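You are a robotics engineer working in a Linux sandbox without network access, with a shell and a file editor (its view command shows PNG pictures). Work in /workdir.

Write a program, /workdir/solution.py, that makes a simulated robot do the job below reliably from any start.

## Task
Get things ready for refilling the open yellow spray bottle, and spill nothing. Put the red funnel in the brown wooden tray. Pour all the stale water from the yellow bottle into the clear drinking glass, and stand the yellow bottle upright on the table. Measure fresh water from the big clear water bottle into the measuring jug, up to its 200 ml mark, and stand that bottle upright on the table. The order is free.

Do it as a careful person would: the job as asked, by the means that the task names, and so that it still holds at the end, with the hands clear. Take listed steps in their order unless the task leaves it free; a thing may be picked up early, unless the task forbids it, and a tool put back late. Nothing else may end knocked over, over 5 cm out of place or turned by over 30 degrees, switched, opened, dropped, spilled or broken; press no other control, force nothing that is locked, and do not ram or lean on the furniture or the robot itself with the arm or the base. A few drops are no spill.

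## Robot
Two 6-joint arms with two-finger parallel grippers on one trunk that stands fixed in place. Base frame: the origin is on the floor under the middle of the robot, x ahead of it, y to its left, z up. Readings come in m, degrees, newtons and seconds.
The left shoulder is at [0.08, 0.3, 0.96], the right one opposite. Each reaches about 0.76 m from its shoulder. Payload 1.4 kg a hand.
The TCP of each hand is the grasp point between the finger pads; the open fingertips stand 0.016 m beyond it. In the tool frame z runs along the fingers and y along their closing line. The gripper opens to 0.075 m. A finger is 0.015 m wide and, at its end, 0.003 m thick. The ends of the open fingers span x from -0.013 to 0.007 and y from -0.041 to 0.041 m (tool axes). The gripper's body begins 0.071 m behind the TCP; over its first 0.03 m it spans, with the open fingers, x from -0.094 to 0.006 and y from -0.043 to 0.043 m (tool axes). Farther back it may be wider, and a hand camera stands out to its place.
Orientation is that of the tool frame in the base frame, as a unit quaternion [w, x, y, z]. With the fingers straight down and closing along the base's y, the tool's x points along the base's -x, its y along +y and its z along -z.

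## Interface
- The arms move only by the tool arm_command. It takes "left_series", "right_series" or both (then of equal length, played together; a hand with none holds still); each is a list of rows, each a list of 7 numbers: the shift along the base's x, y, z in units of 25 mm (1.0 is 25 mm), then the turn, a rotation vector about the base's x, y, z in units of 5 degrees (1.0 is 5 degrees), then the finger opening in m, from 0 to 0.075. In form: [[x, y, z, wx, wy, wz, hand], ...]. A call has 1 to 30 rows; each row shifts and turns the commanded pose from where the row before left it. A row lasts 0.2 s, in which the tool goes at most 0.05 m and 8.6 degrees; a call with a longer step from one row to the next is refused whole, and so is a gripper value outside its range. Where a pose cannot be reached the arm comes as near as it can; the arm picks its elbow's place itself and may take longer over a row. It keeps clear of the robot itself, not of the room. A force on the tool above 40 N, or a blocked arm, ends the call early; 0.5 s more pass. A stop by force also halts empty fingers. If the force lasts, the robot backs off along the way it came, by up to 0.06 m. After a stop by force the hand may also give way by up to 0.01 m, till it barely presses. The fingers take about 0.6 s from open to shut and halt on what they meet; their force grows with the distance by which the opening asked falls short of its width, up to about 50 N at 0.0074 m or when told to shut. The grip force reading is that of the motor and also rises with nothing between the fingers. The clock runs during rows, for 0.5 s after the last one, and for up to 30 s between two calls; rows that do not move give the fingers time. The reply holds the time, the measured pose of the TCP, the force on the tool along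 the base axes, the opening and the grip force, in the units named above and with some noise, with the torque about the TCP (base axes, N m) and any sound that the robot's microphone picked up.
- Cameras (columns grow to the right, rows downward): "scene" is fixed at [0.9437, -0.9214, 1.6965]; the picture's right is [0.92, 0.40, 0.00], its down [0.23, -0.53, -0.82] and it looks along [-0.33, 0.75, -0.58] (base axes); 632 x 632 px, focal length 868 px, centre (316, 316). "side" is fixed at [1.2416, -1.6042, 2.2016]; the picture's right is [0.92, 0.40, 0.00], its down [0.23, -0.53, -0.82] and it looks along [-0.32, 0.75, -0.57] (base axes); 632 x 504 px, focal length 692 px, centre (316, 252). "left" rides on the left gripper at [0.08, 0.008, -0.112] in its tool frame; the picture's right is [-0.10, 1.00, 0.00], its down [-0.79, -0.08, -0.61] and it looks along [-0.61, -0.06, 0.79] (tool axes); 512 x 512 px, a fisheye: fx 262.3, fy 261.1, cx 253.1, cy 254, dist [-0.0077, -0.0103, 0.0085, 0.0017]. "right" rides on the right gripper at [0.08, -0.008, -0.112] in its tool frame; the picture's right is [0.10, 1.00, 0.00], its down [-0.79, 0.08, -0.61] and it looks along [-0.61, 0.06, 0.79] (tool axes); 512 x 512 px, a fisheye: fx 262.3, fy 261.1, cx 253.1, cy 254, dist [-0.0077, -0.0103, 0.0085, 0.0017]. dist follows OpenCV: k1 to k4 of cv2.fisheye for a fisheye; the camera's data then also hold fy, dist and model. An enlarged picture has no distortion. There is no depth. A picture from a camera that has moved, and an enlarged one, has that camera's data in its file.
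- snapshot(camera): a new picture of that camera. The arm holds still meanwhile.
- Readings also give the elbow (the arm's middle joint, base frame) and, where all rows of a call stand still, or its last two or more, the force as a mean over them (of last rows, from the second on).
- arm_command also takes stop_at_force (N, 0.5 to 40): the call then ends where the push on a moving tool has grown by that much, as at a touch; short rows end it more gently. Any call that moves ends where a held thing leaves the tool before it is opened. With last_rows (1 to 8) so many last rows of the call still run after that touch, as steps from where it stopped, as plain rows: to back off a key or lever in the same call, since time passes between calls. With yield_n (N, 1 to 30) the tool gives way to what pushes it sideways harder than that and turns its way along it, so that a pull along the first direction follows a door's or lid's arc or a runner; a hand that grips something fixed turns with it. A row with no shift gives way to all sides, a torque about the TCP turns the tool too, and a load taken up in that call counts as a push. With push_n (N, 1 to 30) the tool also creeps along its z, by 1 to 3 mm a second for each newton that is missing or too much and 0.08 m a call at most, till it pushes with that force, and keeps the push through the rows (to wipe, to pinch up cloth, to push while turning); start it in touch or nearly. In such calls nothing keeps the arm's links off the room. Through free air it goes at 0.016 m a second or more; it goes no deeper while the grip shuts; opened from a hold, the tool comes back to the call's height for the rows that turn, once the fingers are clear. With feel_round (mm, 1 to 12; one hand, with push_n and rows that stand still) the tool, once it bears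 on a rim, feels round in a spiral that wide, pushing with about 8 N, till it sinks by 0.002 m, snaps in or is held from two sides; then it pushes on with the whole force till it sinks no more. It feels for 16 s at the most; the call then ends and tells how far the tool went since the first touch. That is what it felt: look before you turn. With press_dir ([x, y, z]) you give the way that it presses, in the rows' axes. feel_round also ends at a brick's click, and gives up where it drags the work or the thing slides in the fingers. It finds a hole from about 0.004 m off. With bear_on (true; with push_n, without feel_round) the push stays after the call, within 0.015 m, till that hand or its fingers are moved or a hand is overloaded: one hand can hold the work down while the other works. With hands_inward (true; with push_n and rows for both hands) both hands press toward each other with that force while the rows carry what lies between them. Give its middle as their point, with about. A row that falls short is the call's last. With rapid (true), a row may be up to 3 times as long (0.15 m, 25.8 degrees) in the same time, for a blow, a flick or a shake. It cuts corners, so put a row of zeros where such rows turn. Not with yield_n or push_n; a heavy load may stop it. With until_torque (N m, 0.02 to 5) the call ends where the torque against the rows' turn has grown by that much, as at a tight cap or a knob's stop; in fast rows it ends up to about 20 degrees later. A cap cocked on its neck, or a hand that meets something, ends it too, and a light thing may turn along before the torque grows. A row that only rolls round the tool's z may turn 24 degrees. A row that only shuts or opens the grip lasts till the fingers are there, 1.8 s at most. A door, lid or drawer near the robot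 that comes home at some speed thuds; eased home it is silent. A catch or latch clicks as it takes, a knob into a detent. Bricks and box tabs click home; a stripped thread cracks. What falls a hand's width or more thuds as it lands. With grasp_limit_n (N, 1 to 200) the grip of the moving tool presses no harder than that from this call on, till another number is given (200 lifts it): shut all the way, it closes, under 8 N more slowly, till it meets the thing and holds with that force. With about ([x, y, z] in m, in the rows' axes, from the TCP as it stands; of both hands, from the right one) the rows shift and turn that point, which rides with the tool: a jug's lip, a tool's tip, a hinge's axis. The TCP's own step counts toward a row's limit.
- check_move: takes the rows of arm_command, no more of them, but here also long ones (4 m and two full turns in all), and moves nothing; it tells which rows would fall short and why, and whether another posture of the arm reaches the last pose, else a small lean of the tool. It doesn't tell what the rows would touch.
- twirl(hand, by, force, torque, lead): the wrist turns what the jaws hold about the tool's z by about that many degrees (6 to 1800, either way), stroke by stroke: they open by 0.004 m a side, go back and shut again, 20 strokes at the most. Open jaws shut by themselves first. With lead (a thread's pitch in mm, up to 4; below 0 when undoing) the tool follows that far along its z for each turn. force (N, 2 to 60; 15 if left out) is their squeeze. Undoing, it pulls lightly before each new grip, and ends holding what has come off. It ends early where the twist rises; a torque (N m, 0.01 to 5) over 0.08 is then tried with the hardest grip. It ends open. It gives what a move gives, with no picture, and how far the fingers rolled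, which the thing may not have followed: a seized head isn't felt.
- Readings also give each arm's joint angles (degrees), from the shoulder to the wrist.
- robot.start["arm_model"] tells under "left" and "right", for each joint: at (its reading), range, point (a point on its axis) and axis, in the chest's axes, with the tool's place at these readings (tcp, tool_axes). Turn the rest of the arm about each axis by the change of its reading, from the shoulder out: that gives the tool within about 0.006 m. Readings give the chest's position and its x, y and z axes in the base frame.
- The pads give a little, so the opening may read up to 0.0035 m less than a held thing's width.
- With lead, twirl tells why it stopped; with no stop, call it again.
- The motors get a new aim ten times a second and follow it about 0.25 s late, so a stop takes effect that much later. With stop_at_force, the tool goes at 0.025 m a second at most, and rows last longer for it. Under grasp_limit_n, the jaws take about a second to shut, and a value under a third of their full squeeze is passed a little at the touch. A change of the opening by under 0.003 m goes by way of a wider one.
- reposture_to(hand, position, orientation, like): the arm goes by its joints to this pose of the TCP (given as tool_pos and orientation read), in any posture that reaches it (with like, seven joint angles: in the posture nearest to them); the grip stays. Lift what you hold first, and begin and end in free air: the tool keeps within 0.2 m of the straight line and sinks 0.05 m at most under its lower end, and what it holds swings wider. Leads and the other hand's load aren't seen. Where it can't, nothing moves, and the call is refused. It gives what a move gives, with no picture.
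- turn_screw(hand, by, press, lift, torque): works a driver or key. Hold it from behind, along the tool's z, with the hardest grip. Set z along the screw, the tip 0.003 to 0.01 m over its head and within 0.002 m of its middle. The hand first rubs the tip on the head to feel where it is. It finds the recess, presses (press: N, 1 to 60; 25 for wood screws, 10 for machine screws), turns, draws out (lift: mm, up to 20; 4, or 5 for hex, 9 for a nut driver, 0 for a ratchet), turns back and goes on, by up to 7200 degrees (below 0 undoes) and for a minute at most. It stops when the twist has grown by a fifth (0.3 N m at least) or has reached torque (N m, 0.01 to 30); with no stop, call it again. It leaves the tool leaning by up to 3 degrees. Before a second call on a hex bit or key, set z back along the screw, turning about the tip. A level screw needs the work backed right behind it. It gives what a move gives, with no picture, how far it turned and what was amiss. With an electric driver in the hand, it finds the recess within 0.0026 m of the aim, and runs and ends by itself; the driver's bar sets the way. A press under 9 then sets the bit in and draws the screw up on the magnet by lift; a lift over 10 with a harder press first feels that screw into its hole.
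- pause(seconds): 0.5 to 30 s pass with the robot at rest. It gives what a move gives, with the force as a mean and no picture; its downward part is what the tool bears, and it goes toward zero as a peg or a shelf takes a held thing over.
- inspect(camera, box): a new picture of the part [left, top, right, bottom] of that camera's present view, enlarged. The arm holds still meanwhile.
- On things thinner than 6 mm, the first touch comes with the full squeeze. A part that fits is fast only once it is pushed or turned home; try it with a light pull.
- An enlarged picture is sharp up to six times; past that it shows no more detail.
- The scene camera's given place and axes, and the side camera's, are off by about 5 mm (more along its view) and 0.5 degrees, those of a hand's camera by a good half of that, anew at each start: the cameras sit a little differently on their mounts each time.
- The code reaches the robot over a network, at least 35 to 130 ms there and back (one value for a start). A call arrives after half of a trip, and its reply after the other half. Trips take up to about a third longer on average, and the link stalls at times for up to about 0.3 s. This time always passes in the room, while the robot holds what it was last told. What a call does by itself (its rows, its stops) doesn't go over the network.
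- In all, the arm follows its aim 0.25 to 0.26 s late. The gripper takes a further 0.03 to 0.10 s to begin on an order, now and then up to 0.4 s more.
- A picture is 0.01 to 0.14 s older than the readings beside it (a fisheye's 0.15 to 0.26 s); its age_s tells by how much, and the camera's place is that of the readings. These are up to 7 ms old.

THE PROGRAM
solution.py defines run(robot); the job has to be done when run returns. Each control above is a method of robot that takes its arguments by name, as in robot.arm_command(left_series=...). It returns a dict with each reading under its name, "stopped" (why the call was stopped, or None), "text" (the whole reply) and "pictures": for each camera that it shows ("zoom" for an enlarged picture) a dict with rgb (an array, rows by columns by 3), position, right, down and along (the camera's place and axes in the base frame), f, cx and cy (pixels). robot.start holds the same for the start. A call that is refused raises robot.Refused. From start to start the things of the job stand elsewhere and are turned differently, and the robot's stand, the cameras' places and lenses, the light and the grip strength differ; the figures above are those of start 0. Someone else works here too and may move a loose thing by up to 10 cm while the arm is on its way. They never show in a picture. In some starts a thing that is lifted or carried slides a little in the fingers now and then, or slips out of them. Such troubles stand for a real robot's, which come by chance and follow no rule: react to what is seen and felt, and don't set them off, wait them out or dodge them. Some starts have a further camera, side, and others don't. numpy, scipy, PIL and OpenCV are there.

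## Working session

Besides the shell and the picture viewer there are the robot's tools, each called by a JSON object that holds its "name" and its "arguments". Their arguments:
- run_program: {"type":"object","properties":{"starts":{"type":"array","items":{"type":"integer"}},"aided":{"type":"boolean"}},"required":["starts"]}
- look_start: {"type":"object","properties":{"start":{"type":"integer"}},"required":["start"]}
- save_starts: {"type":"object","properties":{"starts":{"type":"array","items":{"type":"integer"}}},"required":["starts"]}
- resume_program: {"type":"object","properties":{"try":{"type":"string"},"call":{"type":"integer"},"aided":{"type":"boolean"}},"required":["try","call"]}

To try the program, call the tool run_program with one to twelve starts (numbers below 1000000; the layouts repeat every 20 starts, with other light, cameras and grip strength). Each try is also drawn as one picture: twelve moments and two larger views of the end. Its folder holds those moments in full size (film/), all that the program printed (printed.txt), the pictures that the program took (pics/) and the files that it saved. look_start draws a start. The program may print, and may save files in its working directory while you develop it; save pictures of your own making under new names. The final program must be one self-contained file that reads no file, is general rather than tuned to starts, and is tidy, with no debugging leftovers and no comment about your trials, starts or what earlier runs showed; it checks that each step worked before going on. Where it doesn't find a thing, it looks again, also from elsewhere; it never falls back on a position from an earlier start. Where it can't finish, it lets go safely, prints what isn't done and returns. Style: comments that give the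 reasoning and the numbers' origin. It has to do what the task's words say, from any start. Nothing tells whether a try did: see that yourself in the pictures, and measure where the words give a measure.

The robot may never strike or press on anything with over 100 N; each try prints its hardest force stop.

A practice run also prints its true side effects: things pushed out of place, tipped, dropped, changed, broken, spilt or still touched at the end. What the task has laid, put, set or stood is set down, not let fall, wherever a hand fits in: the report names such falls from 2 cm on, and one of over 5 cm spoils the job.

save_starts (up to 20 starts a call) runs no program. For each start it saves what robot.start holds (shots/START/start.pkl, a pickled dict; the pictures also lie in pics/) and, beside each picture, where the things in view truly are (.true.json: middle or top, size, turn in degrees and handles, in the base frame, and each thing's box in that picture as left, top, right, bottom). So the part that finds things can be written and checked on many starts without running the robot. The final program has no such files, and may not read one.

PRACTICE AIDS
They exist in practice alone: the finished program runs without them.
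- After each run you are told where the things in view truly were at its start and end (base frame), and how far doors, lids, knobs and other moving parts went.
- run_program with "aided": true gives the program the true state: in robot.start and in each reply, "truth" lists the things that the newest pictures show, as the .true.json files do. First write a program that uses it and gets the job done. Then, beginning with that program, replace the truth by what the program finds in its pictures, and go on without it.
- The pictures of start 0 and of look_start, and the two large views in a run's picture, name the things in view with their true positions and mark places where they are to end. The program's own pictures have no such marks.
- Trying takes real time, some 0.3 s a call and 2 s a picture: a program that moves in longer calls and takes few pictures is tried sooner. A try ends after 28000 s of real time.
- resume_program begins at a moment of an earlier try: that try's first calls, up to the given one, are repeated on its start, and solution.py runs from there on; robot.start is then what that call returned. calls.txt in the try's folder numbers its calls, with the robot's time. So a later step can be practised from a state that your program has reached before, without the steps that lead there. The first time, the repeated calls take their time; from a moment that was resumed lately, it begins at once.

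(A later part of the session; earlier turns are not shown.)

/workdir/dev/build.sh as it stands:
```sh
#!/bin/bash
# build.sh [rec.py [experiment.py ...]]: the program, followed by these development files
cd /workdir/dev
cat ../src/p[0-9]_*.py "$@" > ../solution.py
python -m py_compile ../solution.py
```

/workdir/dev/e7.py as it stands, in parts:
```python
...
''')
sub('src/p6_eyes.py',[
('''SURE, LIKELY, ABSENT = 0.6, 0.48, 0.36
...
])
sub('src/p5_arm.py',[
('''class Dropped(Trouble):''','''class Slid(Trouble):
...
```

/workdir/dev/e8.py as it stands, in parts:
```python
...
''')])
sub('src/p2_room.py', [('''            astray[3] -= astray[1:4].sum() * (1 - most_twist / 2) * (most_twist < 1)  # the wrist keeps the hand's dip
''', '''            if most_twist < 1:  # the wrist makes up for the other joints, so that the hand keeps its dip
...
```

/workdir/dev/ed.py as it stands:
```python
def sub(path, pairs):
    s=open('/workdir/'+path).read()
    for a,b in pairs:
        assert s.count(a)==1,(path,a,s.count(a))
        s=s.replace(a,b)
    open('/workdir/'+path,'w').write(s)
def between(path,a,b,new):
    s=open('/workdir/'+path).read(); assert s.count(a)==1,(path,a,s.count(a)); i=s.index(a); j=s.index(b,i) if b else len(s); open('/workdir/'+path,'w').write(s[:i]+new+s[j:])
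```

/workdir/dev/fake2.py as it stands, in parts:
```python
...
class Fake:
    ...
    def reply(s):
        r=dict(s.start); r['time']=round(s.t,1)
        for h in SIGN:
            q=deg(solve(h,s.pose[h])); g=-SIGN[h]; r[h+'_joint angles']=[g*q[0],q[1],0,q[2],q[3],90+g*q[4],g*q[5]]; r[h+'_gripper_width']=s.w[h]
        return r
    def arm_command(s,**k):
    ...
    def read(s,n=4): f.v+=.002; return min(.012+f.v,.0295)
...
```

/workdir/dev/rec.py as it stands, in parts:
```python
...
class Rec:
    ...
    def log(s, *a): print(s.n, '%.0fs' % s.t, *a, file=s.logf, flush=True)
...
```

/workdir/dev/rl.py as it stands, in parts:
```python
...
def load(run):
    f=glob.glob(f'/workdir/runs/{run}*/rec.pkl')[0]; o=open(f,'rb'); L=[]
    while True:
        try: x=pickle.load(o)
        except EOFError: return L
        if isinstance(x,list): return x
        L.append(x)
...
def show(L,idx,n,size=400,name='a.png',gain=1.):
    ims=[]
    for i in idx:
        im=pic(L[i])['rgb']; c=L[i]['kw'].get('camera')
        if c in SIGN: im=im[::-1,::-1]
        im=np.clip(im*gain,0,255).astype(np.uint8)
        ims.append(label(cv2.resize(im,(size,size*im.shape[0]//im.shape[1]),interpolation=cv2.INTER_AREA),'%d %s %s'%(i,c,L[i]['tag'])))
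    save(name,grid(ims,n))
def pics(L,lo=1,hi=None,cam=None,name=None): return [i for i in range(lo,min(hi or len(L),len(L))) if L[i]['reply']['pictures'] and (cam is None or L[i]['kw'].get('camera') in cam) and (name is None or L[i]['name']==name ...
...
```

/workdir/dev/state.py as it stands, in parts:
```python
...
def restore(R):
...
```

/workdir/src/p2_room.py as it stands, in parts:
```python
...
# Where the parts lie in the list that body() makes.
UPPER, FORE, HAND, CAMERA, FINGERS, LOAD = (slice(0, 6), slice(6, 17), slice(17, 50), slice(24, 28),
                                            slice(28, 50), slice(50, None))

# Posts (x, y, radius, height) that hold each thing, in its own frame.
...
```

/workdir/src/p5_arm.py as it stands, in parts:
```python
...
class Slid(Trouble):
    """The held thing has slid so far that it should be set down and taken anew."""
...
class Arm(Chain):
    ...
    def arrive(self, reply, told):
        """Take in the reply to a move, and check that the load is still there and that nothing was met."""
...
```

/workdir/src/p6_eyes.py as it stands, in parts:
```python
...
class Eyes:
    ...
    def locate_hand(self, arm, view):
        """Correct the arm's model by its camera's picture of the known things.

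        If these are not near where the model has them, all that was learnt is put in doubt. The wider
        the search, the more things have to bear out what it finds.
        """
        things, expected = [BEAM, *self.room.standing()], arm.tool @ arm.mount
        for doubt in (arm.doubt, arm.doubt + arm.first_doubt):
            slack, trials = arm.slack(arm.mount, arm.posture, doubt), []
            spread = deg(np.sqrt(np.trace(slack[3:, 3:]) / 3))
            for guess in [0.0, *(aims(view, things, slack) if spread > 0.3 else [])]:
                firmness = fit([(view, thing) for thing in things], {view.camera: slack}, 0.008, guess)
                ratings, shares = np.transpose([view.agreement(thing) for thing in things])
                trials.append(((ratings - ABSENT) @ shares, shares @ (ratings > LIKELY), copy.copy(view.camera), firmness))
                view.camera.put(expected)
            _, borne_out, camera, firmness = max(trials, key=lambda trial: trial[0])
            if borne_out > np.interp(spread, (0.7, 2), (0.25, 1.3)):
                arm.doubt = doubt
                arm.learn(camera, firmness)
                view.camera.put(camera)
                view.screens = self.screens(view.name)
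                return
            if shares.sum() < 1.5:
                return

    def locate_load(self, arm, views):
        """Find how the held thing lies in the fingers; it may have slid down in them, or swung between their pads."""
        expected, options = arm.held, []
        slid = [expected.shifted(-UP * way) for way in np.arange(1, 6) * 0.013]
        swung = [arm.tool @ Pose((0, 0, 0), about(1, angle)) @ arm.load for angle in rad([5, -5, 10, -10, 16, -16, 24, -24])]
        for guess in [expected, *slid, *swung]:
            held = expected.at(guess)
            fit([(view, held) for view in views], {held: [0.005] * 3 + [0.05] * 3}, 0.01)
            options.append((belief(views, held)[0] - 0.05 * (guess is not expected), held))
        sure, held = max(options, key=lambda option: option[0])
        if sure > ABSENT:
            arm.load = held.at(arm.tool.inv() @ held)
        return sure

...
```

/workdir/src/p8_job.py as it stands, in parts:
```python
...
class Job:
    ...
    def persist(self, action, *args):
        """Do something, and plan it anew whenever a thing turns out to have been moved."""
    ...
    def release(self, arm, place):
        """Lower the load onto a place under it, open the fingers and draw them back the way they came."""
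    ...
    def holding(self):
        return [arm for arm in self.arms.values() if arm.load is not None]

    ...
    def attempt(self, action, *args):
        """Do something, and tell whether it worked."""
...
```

```bash
cd /workdir/dev; cat exp_base.py mkstate.py; head -c 400 state.py; python - <<'E'
from rl import *
L=load('032_start101')
for i in (177,178,179,180): a=L[i]['state']['arms']['left']; print(i,a['told'],a['read'],a['trim'],a['firm'],a['load'] and a['load'][0], L[i]['state']['homes'].keys())
print(L[179]['kw'])
E
```

```text
import pickle, time
LOG=[]
class Drive:
    def __init__(s,robot):
        s.robot=robot; s.r=robot.start
        s.cmd={h:readpose(s.r,h) for h in SIGN}; s.grip={h:0.075 for h in SIGN}
    def poses(s,h,poses,**kw):
        rows=[]; p,R=s.cmd[h]
        for p2,R2 in poses:
            rows.append([*map(float,(p2-p)/0.025),*map(float,np.degrees(rotvec(R2@R.T))/5),s.grip[h]]); p,R=p2,R2
        s.cmd[h]=(p,R)
        for i in range(0,len(rows),30):
            s.r=s.robot.arm_command(**{h+'_series':rows[i:i+30]},**kw)
            if s.r['stopped']: print('STOP',s.r['text']); break
        return s.r
    def line(s,h,p2,R2=None,v=0.025,w=6,hold=0,**kw):
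        p,R=s.cmd[h]; p2=np.asarray(p2,float); R2=R if R2 is None else R2
        rv=rotvec(R2@R.T); n=int(max(np.linalg.norm(p2-p)/v,np.degrees(np.linalg.norm(rv))/w))+1
        return s.poses(h,[(p+(p2-p)*k/n,turn(rv*k/n)@R) for k in list(range(1,n+1))+[n]*hold],**kw)
    def jmove(s,h,q2,v=0.03,w=7,hold=0):
        q=ik(h,*s.cmd[h]); n=1
        while True:
            P,R=fk(h,q+(q2-q)*np.linspace(0,1,n+1)[:,None])
            if np.linalg.norm(np.diff(P,axis=0),axis=1).max()<v and np.degrees(np.linalg.norm(rotvec(R[1:]@np.swapaxes(R[:-1],1,2)),axis=1)).max()<w: break
            n+=1
        return s.poses(h,list(zip(P[1:],R[1:]))+[(P[-1],R[-1])]*hold)
    def err(s,h,tag=''):
        p,R=readpose(s.r,h); pc,Rc=s.cmd[h]
        print(tag,h,'t',s.r['time'],'read-cmd mm',np.round((p-pc)*1000,1),'deg',np.round(np.degrees(rotvec(R@Rc.T)),2),'dq',np.round(np.degrees(joints(s.r,h)-ik(h,pc,Rc)),2),'q',np.round(np.degrees(joints(s.r,h)),1),'F',s.r[h+'_ft_force'],s.r[h+'_wrist_torque'],'w',s.r[h+'_gripper_width'],s.r[h+'_gripper_force'])
    def snap(s,cam,tag=''):
        r=s.robot.snapshot(camera=cam); c=r['pictures'][cam]
        LOG.append(dict(tag=tag,cam=cam,pic=c,r={k:v for k,v in s.r.items() if k!='pictures'},truth=r.get('truth'))); return c
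    def zoom(s,cam,P,h,tag=''):
        c=s.robot.start['pictures'][cam]
        if cam in SIGN:
            c=dict(c); p0,R0=readpose(s.robot.start,cam); p,R=readpose(s.r,cam); D=R@R0.T
            c['position']=p+D@(c['position']-p0)
            for k in ('right','down','along'): c[k]=D@c[k]
        u=project(c,P); d=c['f']*h/np.linalg.norm(P-c['position'])
        H,W=c['rgb'].shape[:2]
        box=[int(max(0,u[0]-d)),int(max(0,u[1]-d)),int(min(W,u[0]+d)),int(min(H,u[1]+d))]
        try: r=s.robot.inspect(camera=cam,box=box)
        except s.robot.Refused as e: print('refused',e); return
        c=r['pictures']['zoom']
        LOG.append(dict(tag=tag,cam=cam,pic=c,r={k:v for k,v in s.r.items() if k!='pictures'},truth=r.get('truth'))); return c
def dump(): pickle.dump(LOG,open('out.pkl','wb'))
def things(r): return {t['name']:t for t in r['truth']}
# mkstate.py RUN CALL: writes state.py with the job's state at that call
import sys; from rl import *
L=load(sys.argv[1]); k=int(sys.argv[2])
def lit(x):
    if isinstance(x,np.ndarray): return x.tolist()
    if isinstance(x,dict): return {a:lit(b) for a,b in x.items() if a not in('rgb','truth','text')}
    if isinstance(x,(list,tuple)): return [lit(a) for a in x]
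    if isinstance(x,np.generic): return x.item()
    return x
st=L[min(k+1,len(L)-1)]['state']
open('state.py','w').write('STATE=%r\nSTART0=%r\n'%(lit(st),lit(load(sys.argv[3] if len(sys.argv)>3 else sys.argv[1])[0]['reply']))+'''
def restore(R):
    now=R.start; R.start=dict(START0); j=R.job=Job(R); A=np.array
    for h,a in j.arms.items():
        s=STATE['arms'][h]; a.note(now); a.doubt=A(s['doubt']); a.errors,a.trim,a.told=A(s['errors']),A(s['trim']),A(s['told']); a.mount=Pose(*s['mount'])
        if s['load']: a.load=Thing(*s['load']); a.opening=0; a.firm=s.get('firm',a.width-GRIPS[a.load.name].play); a.weight=s.get('weight',GRIPS[a.load.name].weight)
    j.room.things={n:Thing(n,*v) for n,v in STATE['things'].items()}
    j.eyes.fixed={n:Pose(*v) for n,v in STATE['fixed'].items()}
    tray=j.room.things['tray']; back=tray.R[:,1]*np.sign(tray.R[0,1]); j.room.wall=back,back@tray.p+.19
    j.homes={n:Pose(*v) for n,v in STATE['homes'].items()}; j.wetted,j.poured,j.room.missing=(set(STATE[k]) for k in ('wetted','poured','missing'))
    j.stood=set(STATE.get('stood',[]))
    return j
''')
print(k,L[k]['name'],L[k]['reply'].get('time'))
STATE={'arms': {'left': {'read': [-0.7173303225696694, 0.32114058236695664, 1.9774580425095754, 1.0349802464326374, 0.7190756518216638, 1.8029251173101424], 'errors': [-0.003240312179190113, 0.0017715308752525812, -0.008166638461128282, -0.0021427802152415567, -0.01718236230647278, 0.016452237880069918, -0.0015202616911774703, -0.0001598380541348964, -0.009674090491555935, -0.004224763275672469, -177 [ 0.102  0.547  2.215 -0.79  -0.056 -0.037] [ 0.099  0.538  2.22  -0.789 -0.063 -0.038] [ 0.002  0.009 -0.005  0.     0.006  0.002] None None dict_keys(['funnel'])
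178 [ 0.102  0.547  2.215 -0.79  -0.056 -0.037] [ 0.101  0.539  2.218 -0.796 -0.059 -0.038] [ 0.002  0.009 -0.005  0.     0.006  0.002] 0.056 yellow bottle dict_keys(['funnel', 'yellow bottle'])
179 [ 0.103  0.477  2.2   -0.738 -0.053 -0.037] [ 0.103  0.499  2.211 -0.731 -0.054 -0.038] [ 0.    -0.009 -0.006  0.009  0.003  0.002] 0.056 yellow bottle dict_keys(['funnel', 'yellow bottle'])
180 [ 0.103  0.477  2.2   -0.738 -0.053 -0.037] [ 0.103  0.356  2.157 -0.571 -0.049 -0.037] [ 0.    -0.009 -0.006  0.009  0.003  0.002] 0.056 yellow bottle dict_keys(['funnel', 'yellow bottle'])
{'left_series': [[0.029996761698161123, 0.0018505144581570931, 0.29249936326053216, 0.0010238084733066922, -0.021435439089539772, 0.002392788090369687, 0.0], [0.04373292439157517, 0.0014924923660486478, 0.7136788305911512, 0.002430642510498814, -0.05175621659814504, 0.0057675977370691195, 0.0], [0.0023393633069446196, -0.0027676363892981115, 0.7222731865018428, 0.002372639926278776, -0.05176536501961826, 0.005754545257826776, 0.0], [-0.011369979681026265, -0.0024066555878277107, 0.3010797341575566, 0.0009658060913023773, -0.021444587500886472, 0.002379735679192332, 0.0], [0.0, 0.0, 0.0, 0.0, 0.0, 0.0, 0.0]], 'grasp_limit_n': 40}
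```

```bash
cd /workdir/dev; export OMP_NUM_THREADS=1; python mkstate.py 032_start101 178
python - <<'E'
from rl import *
L=load('032_start101')
open('x9.py','w').write('''
def exp(R):
    j=restore(R); a=j.holding()[0]; rows=%r
    def lift():
        try:
            a.arrive(R.arm_command(left_series=rows,grasp_limit_n=40),a.told)
            R.log('no slip',a.width)
            raise Slid('none')
        except Slid:
            j.persist(j.inspect_load,a); j.release(a,j.homes['yellow bottle']); raise
    j.attempt(lift); j.attempt(j.clear_hands)
'''%L[179]['kw']['left_series'])
E
./build.sh rec.py state.py x9.py
```

```text
178 arm_command 144.3
```

{"name": "resume_program", "arguments": {"try": "032_start101", "call": 178}}

```text
start 101: the program ran to its end; ended at 174 s after 36 calls; force stops 0; side effects: none; picture: runs/034_start101/film.png
truly, at the start (base frame, m): funnel middle [0.324, 0.103, 0.782], turned 10.0 degrees; tray top [0.78, 0.14, 0.759], turned -90.0 degrees; yellow spray bottle middle [0.564, 0.36, 0.827], turned 10.0 degrees; tumbler middle [0.333, 0.213, 0.796], turned -99.0 degrees; pine table top [0.628, 0.35, 0.75], turned -90.0 degrees; big water bottle middle [0.465, -0.09, 0.908], turned -143.0 degrees; measuring jug middle [0.58, 0.115, 0.822], turned -90.0 degrees; paper towel middle [0.679, -0.249, 0.757], its own corners [[0.592, -0.184, 0.754], [0.591, -0.186, 0.755], [0.785, -0.229, 0.757], [0.785, -0.228, 0.756]], 54% lying open; paper towel middle [0.678, -0.247, 0.755], its own corners [[0.591, -0.183, 0.752], [0.591, -0.183, 0.753], [0.784, -0.226, 0.755], [0.784, -0.226, 0.755]], 54% lying open; paper towel middle [0.686, -0.233, 0.751], its own corners [[0.626, -0.171, 0.75], [0.626,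 -0.171, 0.751], [0.77, -0.211, 0.751], [0.77, -0.211, 0.75]], 54% lying open; paper towel middle [0.687, -0.235, 0.752], its own corners [[0.625, -0.173, 0.752], [0.625, -0.174, 0.752], [0.772, -0.213, 0.752], [0.772, -0.213, 0.751]], 55% lying open; paper towel middle [0.692, -0.246, 0.754], its own corners [[0.618, -0.18, 0.754], [0.618, -0.18, 0.755], [0.79, -0.227, 0.754], [0.79, -0.227, 0.753]], 54% lying open; paper towel middle [0.694, -0.244, 0.753], its own corners [[0.622, -0.175, 0.753], [0.622, -0.175, 0.753], [0.792, -0.23, 0.751], [0.792, -0.229, 0.75]], 54% lying open; sponge middle [0.61, 0.55, 0.766]; wooden tray middle [0.78, 0.14, 0.781], turned -90.0 degrees; teaspoon middle [0.605, 0.69, 0.757], turned -82.0 degrees
truly, at the end (base frame, m): funnel middle [0.748, 0.2, 0.791], turned 43.0 degrees; tray top [0.78, 0.14, 0.759], turned -90.0 degrees; yellow spray bottle middle [0.569, 0.363, 0.827], turned 10.0 degrees; tumbler middle [0.333, 0.213, 0.796], turned -99.0 degrees; pine table top [0.628, 0.35, 0.75], turned -90.0 degrees; big water bottle middle [0.465, -0.09, 0.908], turned -143.0 degrees; measuring jug middle [0.58, 0.115, 0.822], turned -90.0 degrees
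truly, parts that move: blue sprayer nozzle turns from 0 (shut) to 180 (open) degrees: 180 at the start, 180 to 180 on the way, 180 at the end; blue sprayer trigger turns from 0 (shut) to 24 (open) degrees: -0 at the start, -0 to -0 on the way, -0 at the end; yellow sprayer nozzle turns from 0 (shut) to 180 (open) degrees: 180 at the start, 180 to 180 on the way, 180 at the end; yellow sprayer trigger turns from 0 (shut) to 24 (open) degrees: -0 at the start, -0 to -0 on the way, -0 at the end
Trouble: the yellow bottle slides in the fingers.
```

```bash
cd /workdir; cut -c1-190 runs/034_start101/log.txt | head -20; cd dev; python - <<'E'
from rl import *
L=load('034_start101')
for i in range(0,22):
    e=L[i]; r=e['reply']
    if 'left_tool_pos' in r: print(i,e['name'],r['left_tool_pos'],r['left_gripper_width'],r['left_ft_force'],[r[k] for k in r if 'sound' in k or 'heard' in k])
I=pics(L,1,25); print([(i,L[i]['kw']['camera']) for i in I])
show(L,I[:8],4,450)
E
```

```text
1 146s STOPPED stopped in row 5 (left hand): the held thing left the tool; the commanded pose is now the measured one
2 148s    regain
3 149s !! arrive the yellow bottle slides in the fingers 
6 149s      hand l ok blur 4>1 [3.4 2.2 1.5] d 1.8 0.3 j0.39/0.3 t0.38/0.5 f0.50/1.0
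7 149s      hand r ok blur 2>2 [ 0.1 -1.   1.2] d 0.4 0.1 b0.79/0.8 j0.63/1.0 g0.79/0.9 t0.60/1.0 f0.53/1.0
7 149s      load 0.75 d [ -7.4  -2.9 -64. ] tilt 1.0 > 3.0 w 0.0218
13 156s      lowered: foot 1.1 tilt 1.1
16 159s      hand l ok blur 4>1 [3.3 1.7 1.1] d 1.6 0.3 j0.35/0.2 t0.43/0.5 f0.46/1.0 y0.78/0.7
22 164s      hand l ok blur 3>1 [3.  1.5 1.4] d 1.0 0.4 j0.35/0.4 t0.46/0.9 f0.42/1.0 y0.70/1.0
24 164s == clear_hands  wall 232
24 164s    way l 2 goal [ 12 -36  98  67   5  45] gap 72
36 174s end wall 256 cpu 3
0 start [0.5628, 0.3588, 0.8584] 0.061 [1.2, -0.3, -3.5] []
1 arm_command [0.5687, 0.3589, 0.9164] 0.0223 [0.3, -1.1, 0.9] []
2 pause [0.5688, 0.3587, 0.9165] 0.0218 [-1.1, -0.9, 0.5] []
3 reposture_to [0.5692, 0.3581, 0.917] 0.0218 [-0.1, -0.5, -1.4] []
8 arm_command [0.5756, 0.3601, 0.9255] 0.0218 [-3.1, 0.3, -0.1] []
9 arm_command [0.5749, 0.3594, 0.9243] 0.0218 [-3.2, 0.2, -0.8] []
10 arm_command [0.5746, 0.359, 0.9195] 0.0218 [-3.3, 0.7, -0.4] []
11 arm_command [0.5749, 0.359, 0.9161] 0.0218 [-2.3, 0.5, 0.0] []
12 arm_command [0.5766, 0.3591, 0.916] 0.0218 [-2.5, 0.3, 0.6] []
13 arm_command [0.5785, 0.3592, 0.9161] 0.0218 [-1.4, 0.4, 1.2] []
14 arm_command [0.5785, 0.3593, 0.9163] 0.0218 [-0.8, 0.7, -0.1] []
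15 arm_command [0.5786, 0.3593, 0.9164] 0.075 [-0.7, 1.1, -0.1] []
17 arm_command [0.5803, 0.3608, 0.9175] 0.075 [-2.7, -0.2, 0.0] []
18 arm_command [0.562, 0.3586, 0.9083] 0.075 [4.3, 1.0, -1.3] []
19 arm_command [0.5441, 0.3557, 0.9147] 0.075 [6.0, 0.2, -2.1] []
20 arm_command [0.5259, 0.3538, 0.9157] 0.075 [3.5, 0.7, -1.0] []
21 arm_command [0.5078, 0.3498, 0.916] 0.075 [3.2, 1.8, -0.9] []
[(4, 'scene'), (5, 'side'), (6, 'left'), (7, 'right'), (16, 'left'), (22, 'left'), (23, 'scene'), (24, 'side')]
```

View /workdir/view/a.png

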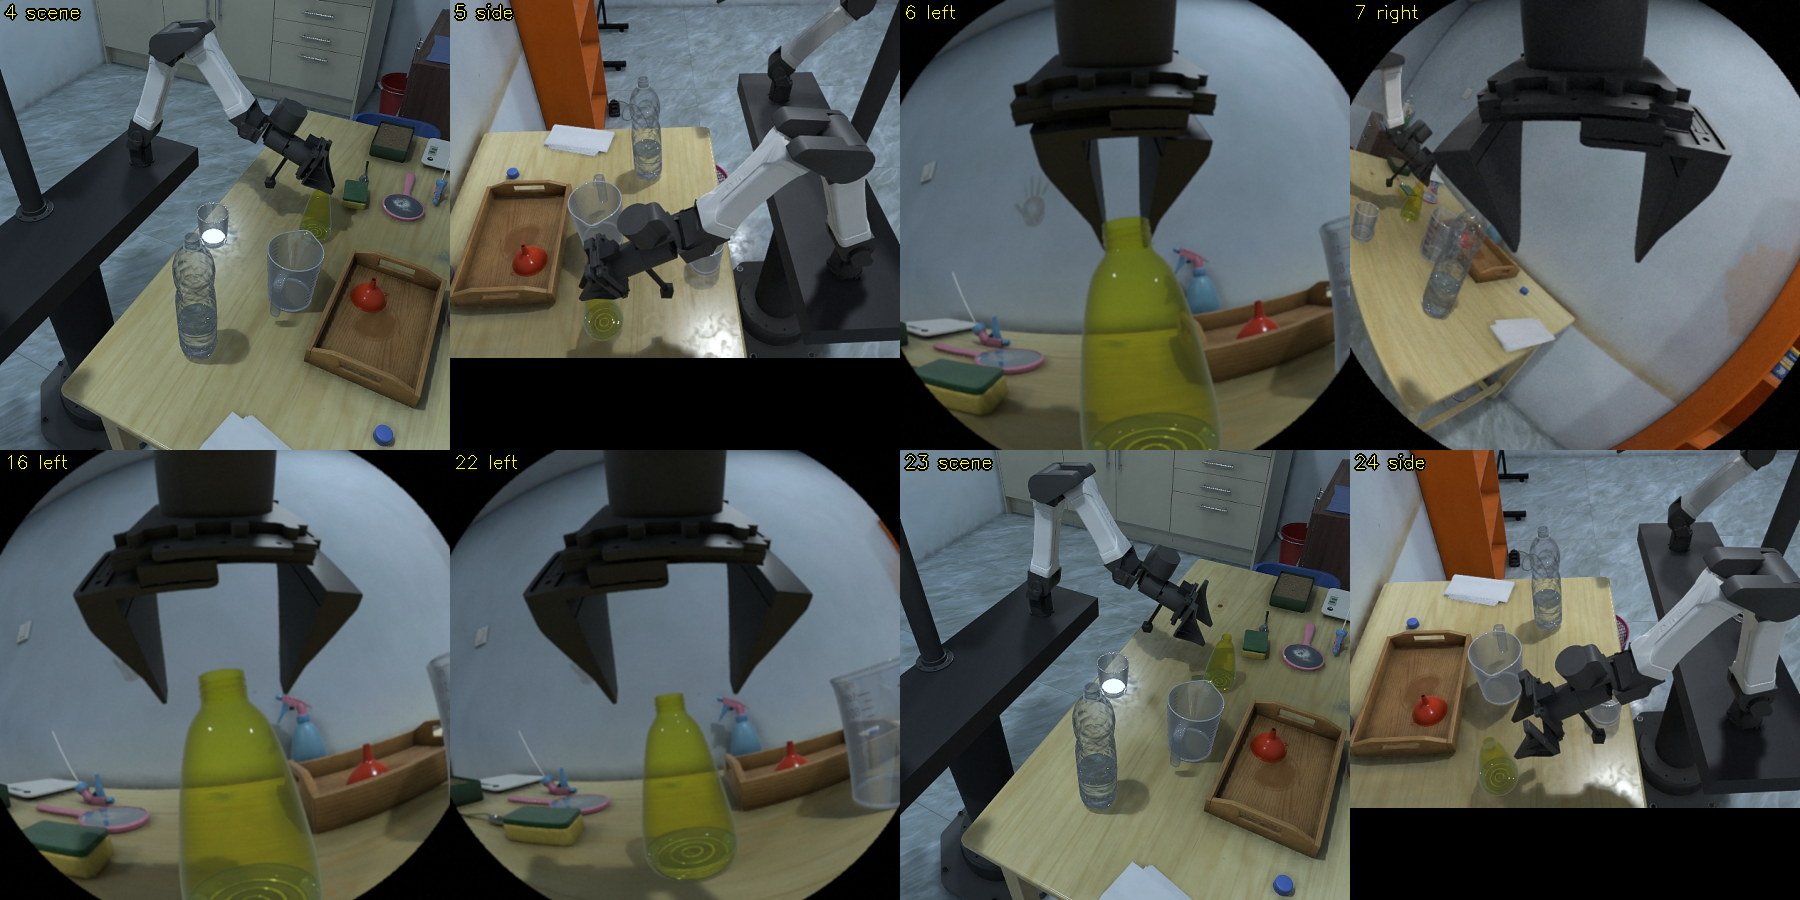

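```bash
cd /workdir/dev; export OMP_NUM_THREADS=1
python - <<'E'
from ed import *
sub('src/p6_eyes.py',[('slack, trials = arm.slack','slack, options = arm.slack'),('trials.append(','options.append('),('max(trials, key=lambda trial: trial[0])','max(options, key=lambda option: option[0])')])
E
./build.sh; cd ..; grep -n -i "trial\|earlier\|debug\|pickle\|open(\|truth\|TODO" solution.py; awk 'length>130' solution.py | wc -l; wc -l solution.py
python - <<'E'
import ast,re
s=open('/workdir/solution.py').read(); t=ast.parse(s)
names=set()
for n in ast.walk(t):
    if isinstance(n,(ast.FunctionDef,ast.ClassDef)): names.add(n.name)
for n in t.body:
    if isinstance(n,ast.Assign):
        for x in ast.walk(n):
            if isinstance(x,ast.Name) and isinstance(x.ctx,ast.Store): names.add(x.id)
print('unused:',[n for n in names if len(re.findall(r'\b'+n+r'\b',s))<2 and not n.startswith('__')])
E
timeout 500 python dev/fake2.py 3 2>&1 | tail -6; rm -rf bak_src_final; cp -r src bak_src_final; tail -8 solution.py; md5sum solution.py
```

```text
1
1945 solution.py
unused: ['UPPER', 'HAND']
Trouble: the water was not seen to come to rest in the glass.
Done: putting the funnel in the tray.
Done: emptying the yellow bottle into the glass and standing it up.
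Done: measuring 200 ml into the jug and standing the big bottle up.
The jug holds about 200 ml.
355.1999999999951 269
            print(f"{'Done' if self.done(name) else 'Not done'}: {task}.")
        print(f"The jug holds about {self.amount:.0f} ml.")


def run(robot):
    job = Job(robot)
    job.attempt(job.prepare)
    job.work()
c39b33cf97d70b0966ba9c10e939c168  solution.py
```

```bash
cd /workdir/dev; export OMP_NUM_THREADS=1
python - <<'E'
from ed import *
sub('src/p2_room.py',[('''UPPER, FORE, HAND, CAMERA, FINGERS, LOAD = (slice(0, 6), slice(6, 17), slice(17, 50), slice(24, 28),
                                            slice(28, 50), slice(50, None))
''','''FORE, CAMERA, FINGERS, LOAD = slice(6, 17), slice(24, 28), slice(28, 50), slice(50, None)
''')])
E
./build.sh; cd ..; awk 'length>130' solution.py; timeout 500 python dev/fake2.py 3 2>&1 | tail -6; rm -rf bak_src_final; cp -r src bak_src_final; md5sum solution.py
```

```text
        self.angles, self.width, self.time = reply[self.side + "_joint angles"], reply[self.side + "_gripper_width"], reply["time"]
Trouble: the water was not seen to come to rest in the glass.
Done: putting the funnel in the tray.
Done: emptying the yellow bottle into the glass and standing it up.
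Done: measuring 200 ml into the jug and standing the big bottle up.
The jug holds about 200 ml.
355.1999999999951 269
b328707aafd29f88ae82adaaf067ad9e  solution.py
```

```bash
cd /workdir; grep -n "\.time\b" solution.py
```

```text
1024:        self.angles, self.width, self.time = reply[self.side + "_joint angles"], reply[self.side + "_gripper_width"], reply["time"]
```

```bash
cd /workdir/dev; export OMP_NUM_THREADS=1
python - <<'E'
from ed import *
sub('src/p5_arm.py',[('self.angles, self.width, self.time = reply[self.side + "_joint angles"], reply[self.side + "_gripper_width"], reply["time"]','self.angles, self.width = reply[self.side + "_joint angles"], reply[self.side + "_gripper_width"]')])
E
./build.sh; cd ..; timeout 500 python dev/fake2.py 3 2>&1 | tail -6; rm -rf bak_src_final; cp -r src bak_src_final; md5sum solution.py
```

```text
Trouble: the water was not seen to come to rest in the glass.
Done: putting the funnel in the tray.
Done: emptying the yellow bottle into the glass and standing it up.
Done: measuring 200 ml into the jug and standing the big bottle up.
The jug holds about 200 ml.
355.1999999999951 269
b129b6d8542312ee330c54f21f7c133c  solution.py
```

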